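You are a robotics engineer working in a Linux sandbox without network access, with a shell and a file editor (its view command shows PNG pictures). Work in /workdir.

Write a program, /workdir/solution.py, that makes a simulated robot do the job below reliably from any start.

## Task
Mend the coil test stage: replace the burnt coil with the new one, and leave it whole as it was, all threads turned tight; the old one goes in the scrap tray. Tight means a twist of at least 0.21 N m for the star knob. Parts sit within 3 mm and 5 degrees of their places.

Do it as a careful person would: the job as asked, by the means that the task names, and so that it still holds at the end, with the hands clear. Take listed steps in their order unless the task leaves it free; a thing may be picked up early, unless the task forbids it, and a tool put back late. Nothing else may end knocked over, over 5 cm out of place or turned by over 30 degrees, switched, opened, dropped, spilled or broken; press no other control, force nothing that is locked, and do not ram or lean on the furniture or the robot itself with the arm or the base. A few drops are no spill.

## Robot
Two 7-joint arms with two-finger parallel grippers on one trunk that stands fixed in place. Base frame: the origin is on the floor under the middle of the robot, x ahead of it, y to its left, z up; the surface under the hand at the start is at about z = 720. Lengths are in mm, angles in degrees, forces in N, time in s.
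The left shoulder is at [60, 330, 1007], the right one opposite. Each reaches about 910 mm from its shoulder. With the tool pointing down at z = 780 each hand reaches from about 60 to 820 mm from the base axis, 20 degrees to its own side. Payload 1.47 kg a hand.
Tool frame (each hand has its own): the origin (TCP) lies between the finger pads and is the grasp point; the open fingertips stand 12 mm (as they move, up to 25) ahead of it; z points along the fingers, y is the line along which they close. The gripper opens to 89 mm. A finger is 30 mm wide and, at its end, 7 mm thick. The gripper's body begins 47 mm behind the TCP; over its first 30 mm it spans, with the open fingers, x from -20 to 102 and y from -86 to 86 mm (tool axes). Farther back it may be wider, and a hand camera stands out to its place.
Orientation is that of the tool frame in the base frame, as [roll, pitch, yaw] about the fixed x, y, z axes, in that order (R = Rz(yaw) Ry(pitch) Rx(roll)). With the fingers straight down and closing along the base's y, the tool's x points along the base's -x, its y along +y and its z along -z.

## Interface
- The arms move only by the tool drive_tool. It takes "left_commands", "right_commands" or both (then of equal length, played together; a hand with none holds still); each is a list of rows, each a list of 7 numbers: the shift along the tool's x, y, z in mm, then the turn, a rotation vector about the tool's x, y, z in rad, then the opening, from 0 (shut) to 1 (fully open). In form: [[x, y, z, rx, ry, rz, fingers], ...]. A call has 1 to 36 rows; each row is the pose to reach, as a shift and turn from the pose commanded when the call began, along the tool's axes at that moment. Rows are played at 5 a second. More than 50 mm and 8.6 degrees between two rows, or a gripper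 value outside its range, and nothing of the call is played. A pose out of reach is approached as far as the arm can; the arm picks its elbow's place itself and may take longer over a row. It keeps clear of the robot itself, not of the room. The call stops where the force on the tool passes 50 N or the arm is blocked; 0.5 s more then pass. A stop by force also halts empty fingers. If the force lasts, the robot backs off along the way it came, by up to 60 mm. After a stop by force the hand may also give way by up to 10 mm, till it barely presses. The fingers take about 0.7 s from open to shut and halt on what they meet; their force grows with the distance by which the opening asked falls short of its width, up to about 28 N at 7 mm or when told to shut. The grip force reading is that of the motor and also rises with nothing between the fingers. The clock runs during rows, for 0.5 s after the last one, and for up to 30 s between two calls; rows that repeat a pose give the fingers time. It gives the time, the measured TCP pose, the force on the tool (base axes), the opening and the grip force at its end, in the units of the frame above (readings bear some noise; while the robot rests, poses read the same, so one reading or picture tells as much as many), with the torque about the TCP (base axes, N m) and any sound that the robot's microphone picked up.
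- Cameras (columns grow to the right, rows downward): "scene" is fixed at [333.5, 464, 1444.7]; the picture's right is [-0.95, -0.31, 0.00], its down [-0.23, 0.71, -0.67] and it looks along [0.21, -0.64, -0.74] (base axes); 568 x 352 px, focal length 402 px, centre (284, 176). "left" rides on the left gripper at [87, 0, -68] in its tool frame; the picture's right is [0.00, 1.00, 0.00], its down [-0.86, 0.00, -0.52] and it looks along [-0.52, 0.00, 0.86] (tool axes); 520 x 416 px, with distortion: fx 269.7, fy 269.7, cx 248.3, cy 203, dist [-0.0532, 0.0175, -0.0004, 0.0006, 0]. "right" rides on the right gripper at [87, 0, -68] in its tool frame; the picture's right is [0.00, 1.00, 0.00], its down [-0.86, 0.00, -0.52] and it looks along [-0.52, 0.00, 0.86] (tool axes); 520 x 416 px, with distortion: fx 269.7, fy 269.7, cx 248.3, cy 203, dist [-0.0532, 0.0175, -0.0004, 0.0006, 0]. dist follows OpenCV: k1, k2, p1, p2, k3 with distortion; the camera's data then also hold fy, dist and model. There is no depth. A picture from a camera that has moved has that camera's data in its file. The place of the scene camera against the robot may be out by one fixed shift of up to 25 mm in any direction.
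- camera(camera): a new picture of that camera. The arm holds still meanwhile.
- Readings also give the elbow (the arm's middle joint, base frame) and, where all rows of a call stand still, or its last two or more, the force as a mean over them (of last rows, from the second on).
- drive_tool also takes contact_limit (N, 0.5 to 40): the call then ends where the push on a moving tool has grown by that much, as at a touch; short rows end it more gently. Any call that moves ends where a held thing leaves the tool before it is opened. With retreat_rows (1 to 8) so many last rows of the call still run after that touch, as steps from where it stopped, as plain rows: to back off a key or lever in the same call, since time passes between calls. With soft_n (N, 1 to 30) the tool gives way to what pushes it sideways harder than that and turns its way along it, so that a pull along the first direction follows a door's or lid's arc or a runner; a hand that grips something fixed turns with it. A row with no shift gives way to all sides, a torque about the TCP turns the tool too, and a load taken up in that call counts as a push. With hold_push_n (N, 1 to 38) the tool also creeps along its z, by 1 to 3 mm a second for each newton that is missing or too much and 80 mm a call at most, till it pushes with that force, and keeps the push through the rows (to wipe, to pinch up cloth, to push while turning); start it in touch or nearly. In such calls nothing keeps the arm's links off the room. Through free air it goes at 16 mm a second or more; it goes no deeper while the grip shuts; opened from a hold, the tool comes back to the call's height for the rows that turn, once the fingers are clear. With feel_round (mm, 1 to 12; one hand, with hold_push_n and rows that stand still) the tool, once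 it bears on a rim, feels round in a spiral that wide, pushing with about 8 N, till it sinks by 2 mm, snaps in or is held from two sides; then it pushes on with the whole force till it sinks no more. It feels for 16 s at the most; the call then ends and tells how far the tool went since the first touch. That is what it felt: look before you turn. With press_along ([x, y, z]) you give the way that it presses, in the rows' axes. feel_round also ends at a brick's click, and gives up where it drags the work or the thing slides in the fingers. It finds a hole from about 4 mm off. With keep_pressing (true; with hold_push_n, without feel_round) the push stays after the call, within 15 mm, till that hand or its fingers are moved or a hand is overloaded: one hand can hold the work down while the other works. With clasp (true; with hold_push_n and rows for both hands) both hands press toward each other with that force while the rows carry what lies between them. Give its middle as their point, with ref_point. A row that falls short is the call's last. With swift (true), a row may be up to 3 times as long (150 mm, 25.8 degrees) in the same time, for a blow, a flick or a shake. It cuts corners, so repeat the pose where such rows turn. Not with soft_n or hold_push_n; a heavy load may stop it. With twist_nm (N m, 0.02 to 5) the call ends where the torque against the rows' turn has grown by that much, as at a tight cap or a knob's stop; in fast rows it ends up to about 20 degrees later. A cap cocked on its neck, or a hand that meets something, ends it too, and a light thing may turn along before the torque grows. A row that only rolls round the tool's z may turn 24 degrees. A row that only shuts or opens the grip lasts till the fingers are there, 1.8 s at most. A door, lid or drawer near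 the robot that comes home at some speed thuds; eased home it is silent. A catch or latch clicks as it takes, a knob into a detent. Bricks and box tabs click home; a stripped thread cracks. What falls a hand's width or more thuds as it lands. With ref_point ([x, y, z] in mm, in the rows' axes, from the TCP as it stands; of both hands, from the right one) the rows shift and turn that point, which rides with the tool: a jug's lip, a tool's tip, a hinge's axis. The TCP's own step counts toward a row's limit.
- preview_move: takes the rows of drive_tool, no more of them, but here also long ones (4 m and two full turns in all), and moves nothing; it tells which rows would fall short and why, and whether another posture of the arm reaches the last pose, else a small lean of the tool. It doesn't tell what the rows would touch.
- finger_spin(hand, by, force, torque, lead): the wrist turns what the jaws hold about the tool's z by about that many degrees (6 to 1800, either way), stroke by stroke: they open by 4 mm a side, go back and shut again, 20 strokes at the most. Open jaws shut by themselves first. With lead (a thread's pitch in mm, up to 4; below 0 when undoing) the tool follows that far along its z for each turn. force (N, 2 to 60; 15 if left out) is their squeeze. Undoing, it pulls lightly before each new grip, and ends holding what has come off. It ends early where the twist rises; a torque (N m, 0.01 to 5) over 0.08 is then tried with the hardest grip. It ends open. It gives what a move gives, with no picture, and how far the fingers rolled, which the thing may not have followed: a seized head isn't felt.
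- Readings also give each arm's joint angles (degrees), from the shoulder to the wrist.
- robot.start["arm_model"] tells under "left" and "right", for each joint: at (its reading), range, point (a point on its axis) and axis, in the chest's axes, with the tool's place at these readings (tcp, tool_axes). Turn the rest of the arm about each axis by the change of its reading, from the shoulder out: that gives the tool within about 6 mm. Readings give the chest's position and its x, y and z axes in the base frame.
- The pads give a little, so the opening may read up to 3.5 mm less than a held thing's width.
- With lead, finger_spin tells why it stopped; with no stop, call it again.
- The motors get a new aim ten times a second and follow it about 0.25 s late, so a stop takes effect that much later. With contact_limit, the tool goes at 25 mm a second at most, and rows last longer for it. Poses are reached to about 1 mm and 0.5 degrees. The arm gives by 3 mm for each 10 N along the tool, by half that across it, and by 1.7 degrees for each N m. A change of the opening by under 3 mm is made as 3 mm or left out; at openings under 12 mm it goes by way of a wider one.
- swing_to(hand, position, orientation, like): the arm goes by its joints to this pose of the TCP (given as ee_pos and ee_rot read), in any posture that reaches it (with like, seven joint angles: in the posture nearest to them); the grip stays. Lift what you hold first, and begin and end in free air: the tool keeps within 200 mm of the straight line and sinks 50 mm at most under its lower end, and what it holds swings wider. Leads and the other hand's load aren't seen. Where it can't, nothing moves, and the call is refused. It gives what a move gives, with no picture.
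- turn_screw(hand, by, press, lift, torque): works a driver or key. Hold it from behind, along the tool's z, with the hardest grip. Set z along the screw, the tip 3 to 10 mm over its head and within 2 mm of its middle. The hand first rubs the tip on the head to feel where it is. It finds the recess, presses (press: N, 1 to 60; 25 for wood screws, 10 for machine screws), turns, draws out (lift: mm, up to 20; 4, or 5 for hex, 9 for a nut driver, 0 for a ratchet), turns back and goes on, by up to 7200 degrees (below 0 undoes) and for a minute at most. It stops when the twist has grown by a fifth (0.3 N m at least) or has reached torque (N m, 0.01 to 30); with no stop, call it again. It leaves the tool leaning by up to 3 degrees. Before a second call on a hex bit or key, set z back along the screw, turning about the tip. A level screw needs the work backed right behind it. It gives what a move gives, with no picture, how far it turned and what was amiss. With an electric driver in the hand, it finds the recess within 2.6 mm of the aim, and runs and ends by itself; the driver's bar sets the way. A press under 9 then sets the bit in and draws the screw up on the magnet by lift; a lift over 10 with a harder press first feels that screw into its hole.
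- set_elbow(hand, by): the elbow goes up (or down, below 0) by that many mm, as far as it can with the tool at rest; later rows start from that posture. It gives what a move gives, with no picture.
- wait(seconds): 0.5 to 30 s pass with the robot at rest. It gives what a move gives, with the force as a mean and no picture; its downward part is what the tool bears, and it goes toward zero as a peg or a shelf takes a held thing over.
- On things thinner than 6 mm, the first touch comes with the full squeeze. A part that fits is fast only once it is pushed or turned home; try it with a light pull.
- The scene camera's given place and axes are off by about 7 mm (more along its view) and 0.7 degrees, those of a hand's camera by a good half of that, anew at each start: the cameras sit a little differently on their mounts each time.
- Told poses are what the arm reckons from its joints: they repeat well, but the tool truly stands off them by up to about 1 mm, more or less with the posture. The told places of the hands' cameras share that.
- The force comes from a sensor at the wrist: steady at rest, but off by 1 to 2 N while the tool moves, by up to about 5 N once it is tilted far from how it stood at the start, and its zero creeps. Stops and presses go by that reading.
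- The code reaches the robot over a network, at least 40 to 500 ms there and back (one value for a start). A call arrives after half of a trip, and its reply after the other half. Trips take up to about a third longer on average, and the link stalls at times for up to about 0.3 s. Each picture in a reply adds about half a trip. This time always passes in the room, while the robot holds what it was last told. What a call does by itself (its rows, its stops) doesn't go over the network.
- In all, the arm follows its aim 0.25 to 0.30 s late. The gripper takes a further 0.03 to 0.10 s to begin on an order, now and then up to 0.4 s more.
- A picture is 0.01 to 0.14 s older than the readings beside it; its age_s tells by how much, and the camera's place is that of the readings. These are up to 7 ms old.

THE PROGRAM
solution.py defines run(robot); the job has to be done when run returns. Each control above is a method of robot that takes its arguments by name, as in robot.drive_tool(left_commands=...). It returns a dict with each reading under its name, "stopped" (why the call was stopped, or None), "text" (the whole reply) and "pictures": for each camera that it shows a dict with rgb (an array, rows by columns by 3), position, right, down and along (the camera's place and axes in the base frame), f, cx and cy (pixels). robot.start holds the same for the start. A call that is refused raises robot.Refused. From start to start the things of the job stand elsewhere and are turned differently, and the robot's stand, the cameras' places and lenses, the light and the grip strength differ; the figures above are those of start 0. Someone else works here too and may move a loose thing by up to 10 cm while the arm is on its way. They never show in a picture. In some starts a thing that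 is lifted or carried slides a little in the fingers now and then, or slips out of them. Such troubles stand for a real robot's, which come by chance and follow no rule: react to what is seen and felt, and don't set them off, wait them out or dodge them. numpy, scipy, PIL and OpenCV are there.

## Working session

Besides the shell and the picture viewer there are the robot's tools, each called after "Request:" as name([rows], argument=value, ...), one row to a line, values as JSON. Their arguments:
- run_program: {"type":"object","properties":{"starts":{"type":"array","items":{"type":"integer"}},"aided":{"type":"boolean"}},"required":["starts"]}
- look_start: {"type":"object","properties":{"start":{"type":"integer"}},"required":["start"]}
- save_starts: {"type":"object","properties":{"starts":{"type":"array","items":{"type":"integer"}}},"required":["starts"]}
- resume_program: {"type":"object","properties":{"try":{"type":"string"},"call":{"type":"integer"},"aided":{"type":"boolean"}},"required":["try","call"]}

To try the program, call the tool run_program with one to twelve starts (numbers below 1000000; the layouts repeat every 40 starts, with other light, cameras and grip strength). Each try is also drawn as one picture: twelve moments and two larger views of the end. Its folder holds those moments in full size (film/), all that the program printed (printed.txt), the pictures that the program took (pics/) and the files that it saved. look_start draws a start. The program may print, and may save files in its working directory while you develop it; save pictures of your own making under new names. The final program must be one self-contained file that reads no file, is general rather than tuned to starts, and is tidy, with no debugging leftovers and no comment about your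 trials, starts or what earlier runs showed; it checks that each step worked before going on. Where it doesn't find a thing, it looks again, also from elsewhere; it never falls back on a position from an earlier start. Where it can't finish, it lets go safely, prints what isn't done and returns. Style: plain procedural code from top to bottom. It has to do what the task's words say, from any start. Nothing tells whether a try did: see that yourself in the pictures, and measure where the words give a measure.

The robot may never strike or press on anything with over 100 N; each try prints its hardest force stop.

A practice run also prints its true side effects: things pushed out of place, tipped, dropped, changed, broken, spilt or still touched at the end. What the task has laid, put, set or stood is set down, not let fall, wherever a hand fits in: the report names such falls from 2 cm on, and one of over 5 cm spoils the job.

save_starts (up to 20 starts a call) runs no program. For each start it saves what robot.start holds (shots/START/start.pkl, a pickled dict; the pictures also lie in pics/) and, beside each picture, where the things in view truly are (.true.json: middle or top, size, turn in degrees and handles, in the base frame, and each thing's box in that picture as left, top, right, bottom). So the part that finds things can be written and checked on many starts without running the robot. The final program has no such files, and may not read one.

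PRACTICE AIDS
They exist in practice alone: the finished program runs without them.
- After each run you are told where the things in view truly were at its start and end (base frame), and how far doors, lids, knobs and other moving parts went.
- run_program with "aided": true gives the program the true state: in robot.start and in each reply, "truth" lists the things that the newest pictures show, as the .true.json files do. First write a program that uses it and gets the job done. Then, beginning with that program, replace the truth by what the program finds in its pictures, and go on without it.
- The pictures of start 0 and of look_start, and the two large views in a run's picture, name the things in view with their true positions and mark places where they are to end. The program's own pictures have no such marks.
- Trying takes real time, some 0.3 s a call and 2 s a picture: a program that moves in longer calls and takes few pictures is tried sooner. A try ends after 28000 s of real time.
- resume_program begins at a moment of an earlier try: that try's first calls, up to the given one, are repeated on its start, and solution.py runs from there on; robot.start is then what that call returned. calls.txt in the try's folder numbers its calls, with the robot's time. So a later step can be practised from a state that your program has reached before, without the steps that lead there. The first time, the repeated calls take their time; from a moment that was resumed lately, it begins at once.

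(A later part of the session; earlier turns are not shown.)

```bash
cd /workdir && wc -l src/*.py && cat src/1_head.py src/2_vision.py
```

```text
  206 src/1_head.py
  206 src/2_vision.py
  181 src/3_arm.py
  271 src/4_find.py
  477 src/5_job.py
 1341 total
"""Mend the coil test stage.

The two star knobs are undone and parked, the clamp is lifted off, the burnt coil goes
into the scrap tray and the new one into the cradle; then clamp and knobs go back and
the knobs are turned tight. Things are found by fitting the outlines of simple solid
models to the hand cameras' pictures.

Lengths are in mm and angles in degrees. A pose is a 4 x 4 matrix in the base frame.
"""
import cv2
import numpy as np
from numpy.linalg import inv, norm
from scipy.spatial.transform import Rotation

TABLE = 720.0
UP = np.array([0.0, 0.0, 1.0])
SIDE = {'right': 1, 'left': -1}

# Each material as log(red / green), log(green / blue) and log brightness against the table.
TONES = {'table': (0.19, 0.16, 0.0), 'wood': (0.15, 0.18, 0.45), 'steel': (-0.02, -0.05, 0.25),
         'white': (0.06, 0.08, 0.4), 'orange': (0.59, 0.58, 0.0), 'copper': (0.55, 0.58, -0.2),
         'red': (0.97, 0.11, -0.2), 'brass': (0.22, 0.6, -0.1), 'dark': (0.05, 0.02, -0.8),
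         'burnt': (0.1, 0.06, -0.9), 'hand': (0.03, 0.03, -0.7), 'shiny': (0.1, 0.1, 0.3)}
TONE_WEIGHTS = np.array([2.0, 2.0, 1.0], np.float32)

# How far a fit may move a thing: along and about x, y and z.
RESTING = (30, 30, 0.01, 0.01, 0.01, 30)
TUMBLED = (30, 30, 15, 20, 20, 30)
SEATED = (2, 2, 0.01, 0.01, 0.01, 2)
THREADED = (1, 1, 6, 0.01, 0.01, 20)
GRIPPED = (3, 2, 8, 0.01, 0.01, 1)
PIVOTED = (3, 2, 8, 0.5, 8, 1)

CLEAR = TABLE + 106    # what is carried stays above this, and so above the stage's knobs
HOVER = 45             # the last look is taken this far above a grasp
SEEN = 0.65            # the least score of a fit that counts as seeing a thing
SURE = 0.85            # a score that leaves no doubt
PITCH = 1.25           # of the knobs' thread
TRAVEL = 7.2           # of a knob on its thread
TIGHT = 0.33           # N m aimed for; 0.21 is asked

arms = {}      # per hand: opening, what it holds, and the camera's mount correction
things = {}    # per name: solids, pose, and the way it rests and is gripped
job = {}       # the robot, its last readings and what is known of the table


class Mishap(Exception):
    """A step didn't go as it should."""


# ---------------------------------------------------------------- poses

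def shifted(position, yaw=0.0):
    """The upright pose at a position."""
    return twist([*position, 0, 0, yaw])


def twist(step):
    """The pose given by a shift and a rotation vector."""
    pose = np.eye(4)
    pose[:3, 3] = step[:3]
    pose[:3, :3] = Rotation.from_rotvec(np.radians(step[3:])).as_matrix()
    return pose


def apply(pose, points):
    return np.asarray(points, float) @ pose[:3, :3].T + pose[:3, 3]


def heading(pose):
    """The turn about the vertical, read from the pose's y axis."""
    return np.degrees(np.arctan2(-pose[0, 1], pose[1, 1]))


def tilt_of(pose):
    return np.degrees(np.arctan2(norm(pose[:2, 2]), pose[2, 2]))


def nearest_turn(angle, to, period=360.0):
    return to + (angle - to + period / 2) % period - period / 2


# ---------------------------------------------------------------- solid models

def prism(material, corners, low, high, along='z', spacing=3.0):
    """A convex solid: its face planes, and points on its edges with their two faces."""
    corners = np.asarray(corners, float)
    count = len(corners)
    sides = np.roll(corners, -1, 0) - corners
    outward = np.c_[sides[:, 1], -sides[:, 0], np.zeros(count)] / norm(sides, axis=1)[:, None]
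    normals = np.r_[outward, [-UP, UP]]
    low, high = sorted((low, high))
    edges = []
    for i, corner in enumerate(corners):
        for start, run, other in (([*corner, low], [*sides[i], 0], count),
                                  ([*corner, high], [*sides[i], 0], count + 1),
                                  ([*corner, low], [0, 0, high - low], (i - 1) % count)):
            run = np.array(run, float)
            pieces = max(round(norm(run) / spacing), int(norm(run) > 1))
            edges += [[start + run * (k + 0.5) / pieces, run / norm(run), normals[i], normals[other]]
                      for k in range(pieces)]
    order = [0, 1, 2] if along == 'z' else [0, 2, 1]
    return {'material': material, 'normals': normals[:, order], 'edges': np.array(edges)[:, :, order],
            'offsets': np.r_[(outward[:, :2] * corners).sum(1), -low, high]}


def box(material, xs, ys, zs, spacing=3.0):
    (x0, x1), (y0, y1) = sorted(xs), sorted(ys)
    return prism(material, [(x0, y0), (x1, y0), (x1, y1), (x0, y1)], *zs, spacing=spacing)


def polygon(radius, count, x=0.0, y=0.0):
    """A regular polygon whose sides lie at the radius."""
    angles = (np.arange(count) + 0.5) * 2 * np.pi / count
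    return np.c_[np.cos(angles), np.sin(angles)] * radius / np.cos(np.pi / count) + [x, y]


def placed(solids, pose):
    moved = []
    for solid in solids:
        normals, edges = solid['normals'] @ pose[:3, :3].T, solid['edges'] @ pose[:3, :3].T
        edges[:, 0] += pose[:3, 3]
        moved.append({'material': solid['material'], 'normals': normals, 'edges': edges,
                      'offsets': solid['offsets'] + normals @ pose[:3, 3]})
    return moved


def lowest(solids):
    return min(solid['edges'][:, 0, 2].min() for solid in solids)


def overlap(solids, others):
    """How deep two sets of solids reach into each other; below 0 where they stay apart."""
    deepest = -np.inf
    for first, second in ((solids, others), (others, solids)) if others else ():
        points = np.concatenate([solid['edges'][:, 0] for solid in first]).T
        for solid in second:
            deepest = max(deepest, (solid['offsets'][:, None] - solid['normals'] @ points).min(0).max())
    return deepest


def table_solids():
    return [box('table', (0, 2000), (-2000, 2000), (TABLE - 200, TABLE), 2000)]


def stage_solids():
    """Board, cradle, rails, end stops, posts and studs; the rails run along y."""
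    rail = [(-18, 12), (18, 12), (18, 36.5), (11.4, 41), (-11.4, 41), (-18, 36.5)]
    solids = [box('wood', (-77.9, 77.9), (-139.8, 139.8), (0, 11.8), 6),
              box('dark', (-33, 33), (-22.5, 22.5), (12, 16))]
    for side in (-1, 1):
        solids += [box('dark', (side * 29, side * 33), (-22.5, 22.5), (12, 30)),
                   prism('steel', rail, side * 22.6, side * 130.2, 'y', 5),
                   box('orange', (-17.8, 17.8), (side * 130.2, side * 135.8), (12, 48.8)),
                   prism('shiny', polygon(8, 8, side * 53), 12, 66, spacing=8),
                   prism('shiny', polygon(4, 8, side * 53), 66, 82, spacing=8)]
    return solids


def knob_solids():
    """Hub, five-lobed star and the ends of the brass bush, about the knob's middle."""
    lobes = np.radians(90 + np.arange(5) * 72)
    return ([prism('dark', polygon(8.2, 12), -9, 0), prism('dark', polygon(12, 10), 0, 9)]
            + [prism('dark', polygon(5.3, 10, 10.1 * np.cos(a), 10.1 * np.sin(a)), 0, 9) for a in lobes]
            + [prism('brass', polygon(5.9, 20), end * 9, end * 9.2) for end in (-1, 1)])


def clamp_solids():
    """Bar along x, cross bar and grip block, about the clamp's middle."""
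    return [box('orange', (-64.8, 64.8), (-10, 10), (-13, -5)),
            box('orange', (-4.8, 4.8), (-22.8, 22.8), (-13, -5)),
            box('orange', (-12.8, 12.8), (-6.8, 6.8), (-5, 13))]


def coil_solids(flange, winding):
    """Winding and two eight-sided flanges; the axis runs along y."""
    return ([prism(winding, polygon(19, 24), -18.3, 18.3, 'y')]
            + [prism(flange, polygon(24.6, 8), side * 18.3, side * 21.9, 'y') for side in (-1, 1)])


def tray_solids():
    solids = [box('red', (-54, 54), (-54, 54), (0, 4), 6)]
    for side in (-1, 1):
        solids += [box('red', (side * 53, side * 56.5), (-55, 55), (2, 30), 6),
                   box('red', (-55, 55), (side * 53, side * 56.5), (2, 30), 6)]
    return solids


def fingertip(gap):
    """How far the fingertips stand ahead of the TCP; the fingers swing on 55 mm links."""
    return np.sqrt(55 ** 2 - (gap / 2 - 9) ** 2) - 30


def hand_solids(gap):
    """Wrist, gripper body and camera, then the fingers and their links, in the tool frame."""
    tip = fingertip(gap)
    solids = [box('hand', (-50, 50), (-50, 50), (-250, -120), 10),
              box('hand', (-20, 20), (-86, 86), (-120, -47), 10),
              box('hand', (20, 102), (-25, 25), (-120, -47), 10)]
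    for side in (-1, 1):
        for width, thickness, back, front in ((15.5, 8, 60, 0), (15.5, 13, 60, 15), (20, 42, 80, 38)):
            solids.append(box('hand', (-width, width), (side * (gap / 2 + 0.7), side * (gap / 2 + thickness)),
                              (tip - back, tip - front), 8))
    return solids


# ---------------------------------------------------------------- fitting models to pictures

def make_view(picture, mount, tool, gap):
    """A picture without distortion, with its camera's pose and the hand that shows in it."""
    lens = np.array([[picture['f'], 0, picture['cx']],
                     [0, picture.get('fy', picture['f']), picture['cy']], [0, 0, 1.0]])
    distortion = np.array(picture.get('dist', np.zeros(5)), float)
    rgb = cv2.undistort(np.ascontiguousarray(picture['rgb']), lens, distortion).astype(np.float32)
    red, green, blue = np.log(rgb + 8).transpose(2, 0, 1)
    told = shifted(picture['position'])
    axes = np.array([picture['right'], picture['down'], picture['along']]).T
    told[:3, :3] = Rotation.from_matrix(axes).as_matrix()
    return {'rgb': rgb, 'lens': lens, 'told': told, 'camera': told @ mount,
            'tone': np.dstack([red - green, green - blue, np.log(rgb.mean(2) + 8)]),
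            'hand': placed(hand_solids(gap)[3:], tool)}


def project(view, points):
    seen = apply(inv(view['camera']), points) @ view['lens'].T
    return seen[..., :2] / np.maximum(seen[..., 2:], 1)


def in_picture(view, pixels):
    height, width = view['rgb'].shape[:2]
    return ((pixels > 4) & (pixels < [width - 5, height - 5])).all(-1)


def on_level(view, pixel, height):
    """Where the ray through a pixel meets a level plane."""
    eye, ray = view['camera'][:3, 3], view['camera'][:3, :3] @ inv(view['lens']) @ [*pixel, 1]
    return eye + ray * (height - eye[2]) / min(ray[2], -1e-3)


def sample(image, pixels):
    """The image's values at a table of pixel positions."""
    pixels = pixels.astype(np.float32)
    return cv2.remap(image, pixels[..., 0], pixels[..., 1], cv2.INTER_LINEAR,
                     borderMode=cv2.BORDER_REPLICATE)


def first_hit(solids, eye, rays):
    """For each ray the number of the solid that it meets first, or -1."""
    depth, hit = np.full(len(rays), np.inf), np.full(len(rays), -1)
    for number, solid in enumerate(solids):
        rate = solid['normals'] @ rays.T + 1e-12
        crossing = (solid['offsets'] - solid['normals'] @ eye)[:, None] / rate
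        enter = np.where(rate < 0, crossing, -np.inf).max(0)
        leave = np.where(rate > 0, crossing, np.inf).min(0)
        nearer = (0 < enter) & (enter < leave) & (enter < depth)
        depth[nearer], hit[nearer] = enter[nearer], number
    return hit


def outline(view, solids, others):
    """The visible outline of solids: points, pixels, outward normals and the change of tone."""
    eye = view['camera'][:3, 3]
    everything = solids + others + view['hand']
    materials = np.array([solid['material'] for solid in everything] + ['table'])
    tones = np.array([TONES[material] for material in materials]) * TONE_WEIGHTS
    edges = np.concatenate([solid['edges'] for solid in solids])
    owner = np.repeat(np.arange(len(solids)), [len(solid['edges']) for solid in solids])
    facing = np.einsum('nk,nfk->nf', edges[:, 0] - eye, edges[:, 2:])
    rim = (facing.prod(1) < 0) & (materials[owner] != 'shiny')
    edges, owner = edges[rim], owner[rim]
    points, rays = edges[:, 0], edges[:, 0] - eye
    outward = np.cross(edges[:, 1], rays)
    outward *= (np.sign((outward * edges[:, 2:].sum(1)).sum(1)) / norm(outward, axis=1))[:, None]
    margin = outward * 2 * norm(rays, axis=1)[:, None] / view['lens'][0, 0]
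    probes = np.r_[rays - 0.05 * margin, rays - margin, rays + margin]
    on, inside, outside = first_hit(everything, eye, probes).reshape(3, -1)
    pixels = project(view, points)
    normals = (project(view, points + 0.1 * edges[:, 1]) - pixels)[:, ::-1] * [1, -1]
    sense = np.sign((normals * (project(view, points + outward) - pixels)).sum(1))
    normals *= (sense / (norm(normals, axis=1) + 1e-9))[:, None]
    change = tones[owner] - tones[outside]
    covered = (on >= len(solids)) | ~in_picture(view, pixels)
    keep = ((on == owner) & (materials[inside] == materials[owner]) & ~covered
            & (norm(change, axis=1) > 0.4) & (materials[outside] != 'shiny'))
    return {'points': points[keep], 'pixels': pixels[keep], 'normals': normals[keep],
            'change': change[keep], 'shown': 1 - covered.mean()}


def agreement(view, line, shifts, span=1.8):
    """From 0 to 1: how well an edge runs along the shifted outline, with about the due change of tone."""
    pixels, out = line['pixels'][:, None] + shifts, span * line['normals'][:, None]
    across, along = [(sample(view['tone'], pixels - way) - sample(view['tone'], pixels + way)) * TONE_WEIGHTS
                     for way in (out, out[..., ::-1] * [1, -1])]
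    size = norm(across, axis=2) + 1e-6
    alike = np.einsum('nsk,nk->ns', across, line['change']) / size / norm(line['change'], axis=1)[:, None]
    factors = size / 0.3, 1.6 * (1 - norm(along, axis=2) / size), (alike + 0.5) / 0.8
    return np.clip(factors, 0, 1).prod(0)


def best_shift(view, line, reach):
    """The shift in the picture that suits an outline best, and how well it does."""
    steps = np.linspace(-reach, reach, 23)
    shifts = np.stack(np.meshgrid(steps, steps), -1).reshape(-1, 2)
    scores = agreement(view, line, shifts[None], max(1.8, reach / 12)).mean(0)
    return shifts[scores.argmax()], scores.max()


def edge_offsets(view, line, reach):
    """For each outline point, how far out its edge lies in the picture and how sure that is."""
    steps = np.arange(-reach - 1, reach + 1.1, 0.5)
    shifts = steps[None, :, None] * line['normals'][:, None]
    colours = sample(view['rgb'], line['pixels'][:, None] + shifts)
    steps, suits = steps[2:-2], agreement(view, line, shifts[:, 2:-2])
    strength = norm(colours[:, 4:] - colours[:, :-4], axis=2) * suits
    peak = (strength * np.exp(-0.5 * (steps / reach) ** 2)).argmax(1).clip(1, len(steps) - 2)
    rows = np.arange(len(peak))
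    before, top, after = (strength[rows, peak + k] for k in (-1, 0, 1))
    fine = 0.25 * (before - after) / np.minimum(before - 2 * top + after, -1e-6)
    return steps[peak] + fine.clip(-0.5, 0.5), suits[rows, peak] * (top > 0.9 * np.maximum(before, after))


def outline_rates(view, line, frame):
    """How far each outline point moves outward for unit steps along and about a frame's axes."""
    moves = [frame @ twist(0.01 * unit) @ inv(frame) for unit in np.eye(6)]
    return np.array([((project(view, apply(move, line['points'])) - line['pixels'])
                      * line['normals']).sum(1) / 0.01 for move in moves]).T


def robust_step(rates, offsets, trust, slack, so_far, spread):
    """Least squares that discounts stray edges and holds the total step within its slack."""
    prior, step = 4 / np.square(slack), np.zeros(len(slack))
    for widen in (4, 2, 1, 1, 1):
        weights = trust / (1 + ((offsets - rates @ step) / (widen * spread)) ** 2)
        step = np.linalg.solve(rates.T * weights @ rates + np.diag(prior),
                               rates.T * weights @ offsets - prior * so_far)
    return step


def fit(view, solids, pose, others, slack=RESTING, axes=np.eye(4), search=12):
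    """Move a model till its outline lies on the picture's edges: the pose and a score up to 1."""
    so_far = np.zeros(6)
    for reach in (search, 5, 3, 3, 2, 2, None):
        line = outline(view, placed(solids, pose), others)
        if len(line['points']) < 20 or line['shown'] < 0.3:
            return pose, 0.0
        if reach is None:
            across = np.array([-0.6, 0, 0.6])[None, :, None] * line['normals'][:, None]
            return pose, agreement(view, line, across).max(1).mean()
        if reach == search:
            offsets, trust = line['normals'] @ best_shift(view, line, search)[0], 1.0
        else:
            offsets, trust = edge_offsets(view, line, reach)
        frame = axes.copy()
        frame[:3, 3] = pose[:3, 3]
        step = robust_step(outline_rates(view, line, frame), offsets, trust, slack, so_far, reach / 4)
        pose, so_far = frame @ twist(step) @ inv(frame) @ pose, so_far + step


def blobs(view, colour, known):
    """Middles and areas of the patches of a colour, apart from those that known solids account for."""
    red, yellow, light = cv2.GaussianBlur(view['tone'], (0, 0), 0.8).transpose(2, 0, 1)
    gloom = light + red + yellow
    mask, materials = {'red': ((red > 0.55) & (yellow < 0.6 * red), ()),
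                       'orange': ((red > 0.33) & (yellow > 0.3) & (yellow > 0.55 * red), ('orange', 'copper')),
                       'dark': (gloom < np.median(gloom) - 0.6, ('dark', 'burnt', 'hand'))}[colour]
    mask = cv2.morphologyEx(mask.astype(np.uint8), cv2.MORPH_CLOSE, np.ones((7, 7)))
    for solid in known + view['hand']:
        if solid['material'] in materials:
            hull = cv2.convexHull(project(view, solid['edges'][:, 0]).clip(-9999, 9999).astype(np.int32))
            cv2.polylines(cv2.fillConvexPoly(mask, hull, 0), [hull], True, 0, 3)
    _, _, stats, middles = cv2.connectedComponentsWithStats(mask)
    return zip(middles[1:], stats[1:, cv2.CC_STAT_AREA])


def supported(view, solids, pose, others):
    """The poses along the line of sight at which a model lies on the table or on other things."""
    ray = view['camera'][:3, 3] - pose[:3, 3]
    poses, height, blocked = [], 0, True
    while height < 90:
        raised = shifted(ray * height / ray[2]) @ pose
        depth = overlap(placed(solids, raised), others) - 3.5
        if blocked and depth < 0:
            poses.append(raised)
        blocked = depth >= 0
        height += max(4, -depth * ray[2] / norm(ray))
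    return poses


def calibrate(views, solids, others, pose):
    """Fit a camera's mount and the stage's pose together to views from several sides."""
    slack, so_far = np.array([4, 4, 4, 0.4, 0.4, 0.4, *RESTING]), np.zeros(12)
    start = pose
    for reach in (None, 5, 3, 3, 2, 2):
        rates, offsets, trust = [], [], []
        for view in views:
            line = outline(view, placed(solids, pose), placed(others, pose))
            if reach is None:
                found = line['normals'] @ best_shift(view, line, 24)[0], np.ones(len(line['points']))
            else:
                found = edge_offsets(view, line, reach)
            rates.append(np.c_[-outline_rates(view, line, view['camera']), outline_rates(view, line, pose)])
            offsets.append(found[0])
            trust.append(found[1])
        so_far += robust_step(np.concatenate(rates), np.concatenate(offsets), np.concatenate(trust),
                              slack, so_far, (reach or 12) / 4)
        pose = start @ twist(so_far[6:])
        for view in views:
            view['camera'] = view['told'] @ twist(so_far[:6])
    good = (np.abs(np.concatenate(offsets)) < 1.2) * np.concatenate(trust)
    return twist(so_far[:6]), pose, good.mean()
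```

```bash
cd /workdir && cat src/3_arm.py src/4_find.py
```

```text
# ---------------------------------------------------------------- moving an arm

def command(control, **arguments):
    reply = getattr(job['robot'], control)(**arguments)
    if 'right_ee_pos' in reply:
        job['readings'] = reply
    return reply


def reading(hand, name):
    return np.array(job['readings'][f'{hand}_{name}'], float)


def tool(hand):
    """The tool's measured pose."""
    pose = shifted(reading(hand, 'ee_pos'))
    pose[:3, :3] = Rotation.from_euler('xyz', reading(hand, 'ee_rot'), degrees=True).as_matrix()
    return pose


def tool_pose(position, yaw, lean):
    """Fingers down. At yaw 0 the camera is toward the robot; a lean below 0 raises the camera."""
    pose = shifted(position)
    pose[:3, :3] = Rotation.from_euler('ZXY', [180 + yaw, 180, -lean], degrees=True).as_matrix()
    return pose


def shoulder(hand):
    return np.array([60.0, -330.0 * SIDE[hand], 1007.0])


def middle_yaw(hand, position):
    """The yaw in the middle of the wrist's range, at which the camera is on the far side."""
    away = position - shoulder(hand)
    return np.degrees(np.arctan2(away[1], away[0])) - 180 * SIDE[hand]


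def stance(hand):
    """The tool's position, yaw and lean; the last joint tells which way round the wrist is wound."""
    pose = tool(hand)
    wound = middle_yaw(hand, pose[:3, 3]) - SIDE[hand] * reading(hand, 'joint angles')[6]
    return pose[:3, 3], nearest_turn(heading(pose), wound), -np.degrees(np.arcsin(pose[2, 0]))


def reaches(hand, position, yaw, lean):
    """Whether the wrist, 247 behind the TCP and 76 to the side, is well within the arm's length."""
    along = tool_pose(position, yaw, lean)[:3, 2]
    back = shoulder(hand) - (position - 247 * along)
    return np.hypot(norm(np.cross(back, along)) - 76, back @ along) < 634


def within_reach(hand, position, yaw, lean):
    """The position, drawn toward the shoulder as far as need be."""
    position = np.array(position, float)
    while not reaches(hand, position, yaw, lean):
        position += 0.005 * (shoulder(hand) - position) * [1, 1, 0]
    return position


def drive(hand, rows, **limits):
    """Play rows and tell why they stopped, if they did. A held thing is kept track of."""
    arm = arms[hand]
    rows = [[*map(float, row), arm['opening'] / 89] for row in rows]
    stopped = command('drive_tool', **{f'{hand}_commands': rows}, **limits)['stopped']
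    name = arm['holds']
    if name:
        things[name]['pose'] = tool(hand) @ arm['in_hand']
        if 'left the tool' in (stopped or '') or reading(hand, 'finger_gap') < 8:
            things[name]['lost'] = True
            open_fingers(hand, things[name]['opening'])
            raise Mishap(f'the {name} slipped out of the fingers')
    return stopped


def open_fingers(hand, opening):
    if arms[hand]['opening'] != opening:
        arms[hand].update(opening=opening, holds=None)
        drive(hand, np.zeros((2, 6)))


def move(hand, position, yaw=None, lean=None, step=40.0, **limits):
    """Go straight to a pose. With a limit, tell whether it ended at a touch."""
    for _ in range(4):
        start, (here, old_yaw, old_lean) = tool(hand), stance(hand)
        yaw, lean = old_yaw if yaw is None else yaw, old_lean if lean is None else lean
        count = int(max(norm(position - here) / step, np.hypot(yaw - old_yaw, lean - old_lean) / 7.5)) + 1
        rows = []
        for part in np.arange(1, min(count, 36) + 1) / count:
            row = inv(start) @ tool_pose(here + (position - here) * part, old_yaw + (yaw - old_yaw) * part,
                                         old_lean + (lean - old_lean) * part)
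            rows.append([*row[:3, 3], *Rotation.from_matrix(row[:3, :3]).as_rotvec()])
        stopped = drive(hand, rows, **limits)
        if stopped and not limits:
            raise Mishap(f'the {hand} arm was {stopped}')
        here, now_yaw, now_lean = stance(hand)
        if stopped or count <= 36 and norm([*(position - here), yaw - now_yaw, lean - now_lean]) < 10:
            return bool(stopped)
    raise Mishap(f"the {hand} arm doesn't reach its pose")


def settle(hand, position, yaw, lean, within):
    """Correct the pose till the tool rests close to it."""
    for _ in range(5):
        command('wait', seconds=0.5)
        here, now_yaw, now_lean = stance(hand)
        if norm((here - position) * [1, 1, 0.4]) < within and np.hypot(now_yaw - yaw, now_lean - lean) < 0.8:
            return
        move(hand, position, yaw, lean, step=10)
    if norm(stance(hand)[0] - position) > 4:
        raise Mishap(f"the {hand} arm doesn't reach its pose")


def travel_height(hand):
    """The height of the TCP at which the fingers and their load pass over the stage."""
    name = arms[hand]['holds']
    hangs = tool(hand)[2, 3] - lowest(solids_of(name)) if name else 0
    return CLEAR + max(hangs, 30)


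def fly(hand, position, yaw, lean):
    """Move at a safe height. A turn that would overstretch the arm is made nearer to the shoulder."""
    here, old_yaw, old_lean = stance(hand)
    if not all(reaches(hand, here + (position - here) * part, old_yaw + (yaw - old_yaw) * part,
                       old_lean + (lean - old_lean) * part) for part in (0.2, 0.35, 0.5, 0.65, 0.8)):
        away = (position - shoulder(hand)) * [1, 1, 0]
        nearer = position - away * max(0, 1 - 520 / norm(away))
        move(hand, nearer)
        move(hand, nearer, yaw, lean)
    move(hand, position, yaw, lean)


def cross_to(hand, position, yaw, lean):
    """Go up, across and carefully down to a pose."""
    here, old_yaw, old_lean = stance(hand)
    safe = travel_height(hand)
    if norm((position - here)[:2]) > 15 or np.hypot(yaw - old_yaw, lean - old_lean) > 20:
        if here[2] < safe - 2:
            move(hand, np.array([*here[:2], safe]))
        fly(hand, np.array([*position[:2], max(position[2], safe)]), yaw, lean)
        if position[2] >= safe - 2:
            return
    if position[2] >= min(safe - 2, stance(hand)[0][2] + 5):
        move(hand, position, yaw, lean)
    elif move(hand, position, yaw, lean, step=5, contact_limit=8):
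        move(hand, stance(hand)[0] + 20 * UP)
        raise Mishap(f'the {hand} hand met something on its way down')


def travel(hand, position, yaw, lean):
    """Cross to a pose with the other hand out of the way."""
    other = 'left' if hand == 'right' else 'right'
    if not arms[other]['resting']:
        rest(other)
    arms[hand]['resting'] = False
    cross_to(hand, np.array(position, float), yaw, lean)


def swing(hand, position, yaw):
    """Take the elbow-up posture that leaves the wrist half a turn to either side."""
    bearing = SIDE[hand] * middle_yaw(hand, position) + 180
    angles = Rotation.from_matrix(tool_pose(position, yaw, 0)[:3, :3]).as_euler('xyz', degrees=True)
    command('swing_to', hand=hand, position=position.tolist(), orientation=angles.tolist(),
            like=[float(angle) for angle in (bearing, 10, 0, 100, 0, 70, bearing - 180 - SIDE[hand] * yaw)])


def rest(hand):
    """Withdraw a hand to its own side, well above the table."""
    position, yaw = np.array([420.0, -400.0 * SIDE[hand], TABLE + 280]), -180.0 * SIDE[hand]
    cross_to(hand, position, yaw, 0)
    if abs(reading(hand, 'joint angles')[2]) > 30:
        swing(hand, position, yaw)
    arms[hand]['resting'] = True


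def raise_hands():
    """Bring both hands high up in front of the robot, from where they overlook the table."""
    for hand in ('left', 'right'):
        swing(hand, np.array([470.0, -220.0 * SIDE[hand], TABLE + 290]), -12.0 * SIDE[hand])
        arms[hand]['resting'] = False


# ---------------------------------------------------------------- knowing where things are

def lying(turn, height, period, width=0, grip=(0, 0, 0), depth=0):
    """One way for a thing to lie, and to be gripped then.

    turn: from upright, as a rotation vector; height: of its origin above what bears it;
    period: the turn about the vertical after which it looks the same; width: between the pads;
    grip: the point of it that the pads take; depth: how far the fingertips go past that.
    """
    return {'turn': turn, 'tilt': norm(turn), 'height': height, 'period': period,
            'width': width, 'opening': width + 16, 'grip': grip, 'depth': depth}


def describe_things():
    """What each thing looks like, how it may lie and where it belongs.

    colour, patch: the patch that gives it away in a picture, with its size and height above the origin;
    step: between the turns tried for it; seat, parking: its places, in the stage's frame;
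    entry: how far above its seat it begins to engage.
    """
    coil = {'step': 15, 'seat': (0, 0, 41), 'entry': 25, 'parking': (-170, 0, 0),
            'ways': [lying((0, 0, 0), 25, 180, 44, (0, 0, 13), 8), lying((90, 0, 0), 22, 45, 49, (0, 8, 0), 8)]}
    knob = {'solids': knob_solids(), 'colour': 'dark', 'patch': (28, 0), 'step': 18, 'entry': 8,
            'ways': [lying((0, 0, 0), 9, 36, 29, (0, 0, 4.5), 8),
                     lying((0, -52, 0), 12, 360, 29, (0, 0, 4.5), 8),
                     lying((0, -90, 0), 15, 360, 29, (0, 0, 4.5), 7),
                     lying((0, -180, 0), 9, 36, 16, (0, 0, -4.5), 2)]}
    things.clear()
    things.update({
        'stage': {'solids': stage_solids(), 'colour': 'orange', 'patch': (50, 76), 'step': 6,
                  'ways': [lying((0, 0, 0), 0, 180)]},
        'tray': {'solids': tray_solids(), 'colour': 'red', 'patch': (115, 15), 'step': 10,
                 'ways': [lying((0, 0, 0), 0, 90)]},
        'new coil': dict(coil, solids=coil_solids('white', 'copper'), colour='orange', patch=(32, 0)),
        'burnt coil': dict(coil, solids=coil_solids('burnt', 'burnt'), colour='dark', patch=(52, 0)),
        'clamp': {'solids': clamp_solids(), 'colour': 'orange', 'patch': (55, -3), 'step': 7.5,
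                  'seat': (0, 0, 79), 'entry': 16, 'parking': (-180, 0, 0),
                  'ways': [lying((0, 0, 0), 13, 180, 14, (0, 0, 5), 7)]},
        'near knob': dict(knob, seat=(-53, 0, 83), parking=(-140, -90, 0)),
        'far knob': dict(knob, seat=(53, 0, 83), parking=(-140, 90, 0))})
    for thing in things.values():
        thing.update(thing['ways'][0], pose=None, lost=True, failed=[])


def place(name):
    return things[name]['pose'][:3, 3]


def seat(name):
    return things['stage']['pose'] @ shifted(things[name]['seat'])


def upright(name):
    return tilt_of(things[name]['pose']) < 4


def on_seat(name):
    """Whether a thing is on or in its place on the stage, if not yet quite home."""
    if things[name]['lost'] or 'seat' not in things[name]:
        return False
    off = place(name) - seat(name)[:3, 3]
    return upright(name) and norm(off[:2]) < 7 and abs(off[2]) < things[name]['entry'] + 2


def solids_of(name):
    return placed(things[name]['solids'], things[name]['pose'])


def scenery(without):
    """The solids of all other things whose place is known."""
    return [solid for name in things if name != without and not things[name]['lost'] for solid in solids_of(name)]


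def set_stage(pose):
    """Note the stage's pose; what sits on it moves along."""
    change = pose @ inv(things['stage']['pose'])
    held = [arm['holds'] for arm in arms.values()]
    for name in [name for name in things if on_seat(name) and name not in held] + ['stage']:
        things[name]['pose'] = change @ things[name]['pose']


def could_lie_at(name, point):
    """Whether a point is near where a thing was last, and not on the card that stands behind the stage."""
    if things[name]['pose'] is None:
        return norm(point[:2] - [550, 0]) < 550
    x, y, _ = apply(inv(things['stage']['pose']), point)
    return norm((point - place(name))[:2]) < 450 and x < (115 if abs(y) < 170 else 200)


def best_of(sightings):
    return max(sightings, key=lambda one: one['score'], default={'score': 0.0})


def believe(name, found):
    """Note a sighting of a thing if it is good enough, and tell whether it was."""
    if found['score'] > SEEN:
        things[name].update(found, lost=False)
    return found['score'] > SEEN


def sighting(view, name, guess, slacks, axes=np.eye(4), search=15):
    """The best fit of a thing near a guessed pose. A further slack has to earn its freedom."""
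    solids, others, fits = things[name]['solids'], scenery(name), []
    for rank, slack in enumerate(slacks):
        for turn in (0, 18, 36, 54) if 'knob' in name else (0,):
            pose, score = fit(view, solids, guess @ shifted((0, 0, 0), turn), others,
                              (*slack[:5], 20) if 'knob' in name else slack, axes, search)
            fits.append({'pose': pose, 'score': score - 0.04 * rank})
    return best_of(fits)


def lying_slacks(name, pose):
    """On open table a thing lies flat; on or against other things it may lie anyhow."""
    crowded = overlap(placed(things[name]['solids'], pose), scenery(name)) > -8
    return [RESTING, TUMBLED] if crowded and 'seat' in things[name] else [RESTING]


def refit(view, name):
    """The sighting of a thing close to where it is thought to be."""
    pose = things[name]['pose']
    if on_seat(name):
        return sighting(view, name, pose, [THREADED if 'knob' in name else SEATED])
    return sighting(view, name, pose, lying_slacks(name, pose))


def guesses(view, name, way):
    """Likely poses of a thing that lies in one way, best first, each with how far off it may be in pixels."""
    thing, others, found = things[name], scenery(name), []
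    size, above = thing['patch']
    for middle, area in blobs(view, thing['colour'], others):
        point = on_level(view, middle, TABLE + way['height'] + above) - above * UP
        pixels = size * view['lens'][0, 0] / apply(inv(view['camera']), point + above * UP)[2]
        if not could_lie_at(name, point) or not 0.4 < np.sqrt(area) / pixels < 2.4:
            continue
        search = max(12, 0.3 * pixels)
        for yaw in np.arange(0, way['period'], thing['step']):
            pose = shifted(point, yaw) @ twist([0, 0, 0, *way['turn']])
            for pose in supported(view, thing['solids'], pose, others) if 'seat' in thing else [pose]:
                line = outline(view, placed(thing['solids'], pose), [])
                if len(line['points']) >= 20 and line['shown'] > 0.5:
                    found.append((best_shift(view, line, search)[1], pose, search))
    return [guess[1:] for guess in sorted(found, key=lambda guess: -guess[0])]


def spot(view, name):
    """The best sighting of a thing anywhere in a view."""
    thing, found = things[name], []
    for way in thing['ways']:
        for pose, search in guesses(view, name, way)[:3 if 'knob' in name else 8]:
            found.append(dict(way, **sighting(view, name, pose, lying_slacks(name, pose), search=search)))
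    if 'seat' in thing and thing['pose'] is not None and norm((place(name) - seat(name)[:3, 3])[:2]) < 40:
        found.append(dict(thing['ways'][0], **sighting(view, name, seat(name),
                                                       [THREADED if 'knob' in name else SEATED])))
    bearers = scenery(name) + table_solids()
    return best_of([one for one in found if -6 < overlap(placed(thing['solids'], one['pose']), bearers) < 6])


def locate(view, name):
    """Find a thing in a view, first of all where it is thought to be; tell whether it is there."""
    found = best_of([]) if things[name]['lost'] else refit(view, name)
    if found['score'] < (SEEN if on_seat(name) else SURE):
        other = spot(view, name)
        if other['score'] > max(found['score'] + 0.02, (SEEN + SURE) / 2):
            found = other
    things[name]['lost'] = not believe(name, found)
    return not things[name]['lost']


def look(hand):
    """A view from a hand's camera. It also follows the held thing and the stage, where that is near."""
    command('wait', seconds=0.5)
    arm = arms[hand]
    picture = command('camera', camera=hand)['pictures'][hand]
    view = make_view(picture, arm['mount'], tool(hand), reading(hand, 'finger_gap'))
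    name = arm['holds']
    if name:
        axes = shifted((0, 0, 0), heading(tool(hand)))
        arm['sees_load'] = believe(name, sighting(view, name, tool(hand) @ arm['in_hand'],
                                                  [GRIPPED, PIVOTED], axes, 24))
        arm['in_hand'] = inv(tool(hand)) @ things[name]['pose']
    if arm['calibrated'] and norm((tool(hand)[:3, 3] - place('stage'))[:2]) < 90:
        found = sighting(view, 'stage', things['stage']['pose'], [RESTING], search=12)
        if found['score'] > SEEN:
            set_stage(found['pose'])
    return view


def lookouts(name):
    """Poses to look from: above where a thing was last, then all over the table."""
    if things[name]['pose'] is not None:
        last = np.array([max(place(name)[0], 380), place(name)[1], TABLE + 190])
        hand = min(SIDE, key=lambda side: norm(last - shoulder(side)) + 100 * arms[side]['resting'])
        for turn in (0, 110, -110):
            yaw = middle_yaw(hand, last) + turn
            yield hand, within_reach(hand, last, yaw, 0), yaw
    for hand, side in SIDE.items():
        for x, y, z, yaw in ((560, -20, 240, -180), (520, -260, 250, -180), (600, -330, 220, -25),
                             (470, -220, 290, -12), (420, -40, 250, -20)):
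            yield hand, np.array([x, y * side, TABLE + z]), yaw * side


def search(name):
    """Look from one place after another till a thing is found; a doubtful sighting waits for more views."""
    things[name]['lost'] = True
    found = best_of([])
    for count, (hand, position, yaw) in enumerate(lookouts(name)):
        travel(hand, position, yaw, 0)
        open_fingers(hand, 89)
        found = best_of([found, spot(look(hand), name)])
        if found['score'] > SURE - 0.025 * count and believe(name, found):
            return
    raise Mishap(f'the {name} is nowhere to be seen')


def calibrate_camera(hand):
    """View the whole stage from four poses, and learn from that how the hand's camera is mounted."""
    middle, side = middle_yaw(hand, place('stage')), SIDE[hand]
    views = []
    for yaw, height, lean in ((middle + 85 * side, 160, -12), (-180 * side, 180, -12),
                              (-180 * side, 146, 0), (middle - 85 * side, 160, -12)):
        travel(hand, within_reach(hand, place('stage') + height * UP, yaw, lean), yaw, lean)
        views.append(look(hand))
    parts = [solid for name in things if on_seat(name)
             for solid in placed(things[name]['solids'], shifted(things[name]['seat']))]
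    centred = [solid for solid in parts if solid['material'] == 'brass']
    loose = [solid for solid in parts if solid['material'] != 'brass']
    mount, pose, score = calibrate(views, things['stage']['solids'] + centred, loose, things['stage']['pose'])
    if score < SEEN:
        raise Mishap(f"the {hand} camera's views of the stage don't agree")
    arms[hand].update(mount=mount, calibrated=True)
    set_stage(pose)


def survey():
    """Find the stage, the tray and the new coil, calibrate both cameras and see where the table is bare."""
    describe_things()
    for arm in arms.values():
        arm['calibrated'] = False
    raise_hands()
    views = [look(hand) for hand in SIDE]
    for name in ('stage', 'tray', 'new coil'):
        if not believe(name, best_of([spot(view, name) for view in views])):
            search(name)
        if name == 'stage':
            things[name]['pose'] = shifted(place(name), nearest_turn(heading(things[name]['pose']), 0, 180))
            for part in ('burnt coil', 'clamp', 'near knob', 'far knob'):
                things[part].update(pose=seat(part), lost=False)
    for hand in sorted(SIDE, key=lambda side: -norm(place('stage') - shoulder(side))):
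        calibrate_camera(hand)
    travel(hand, apply(things['stage']['pose'], (-185, 0, 240)), -180 * SIDE[hand], 0)
    job['front'] = look(hand)


def bare_spots(wanted, load):
    """Points of the table in front of the stage: first those near a wanted one where it looks bare."""
    view = job['front']
    tone = cv2.GaussianBlur(view['tone'], (0, 0), 1.2) * TONE_WEIGHTS
    edges = norm(np.dstack(np.gradient(tone, axis=(0, 1))), axis=2)
    odd = norm(tone[..., :2] - TONE_WEIGHTS[:2] * TONES['table'][:2], axis=2)
    clutter = (np.maximum(edges - 0.05, 0) + np.maximum(odd - 0.35, 0)).astype(np.float32)
    half_x, half_y, _ = np.abs(np.concatenate([solid['edges'][:, 0] for solid in load])).max(0) + 15
    patch = np.stack(np.meshgrid(np.arange(-half_x, half_x, 2), np.arange(-half_y, half_y, 2), [0]), -1)[:, :, 0]
    points = apply(things['stage']['pose'], [(x, y, 0) for x in range(-290, -129, 10) for y in range(-260, 261, 10)])
    costs = []
    for point in points:
        pixels = project(view, patch + point)
        unsure = sample(clutter, pixels).max() + 0.2 * (~in_picture(view, pixels)).mean()
        costs.append(norm((point - wanted) * [2, 1, 0]) + 3000 * unsure)
    return points[np.argsort(costs)]
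```

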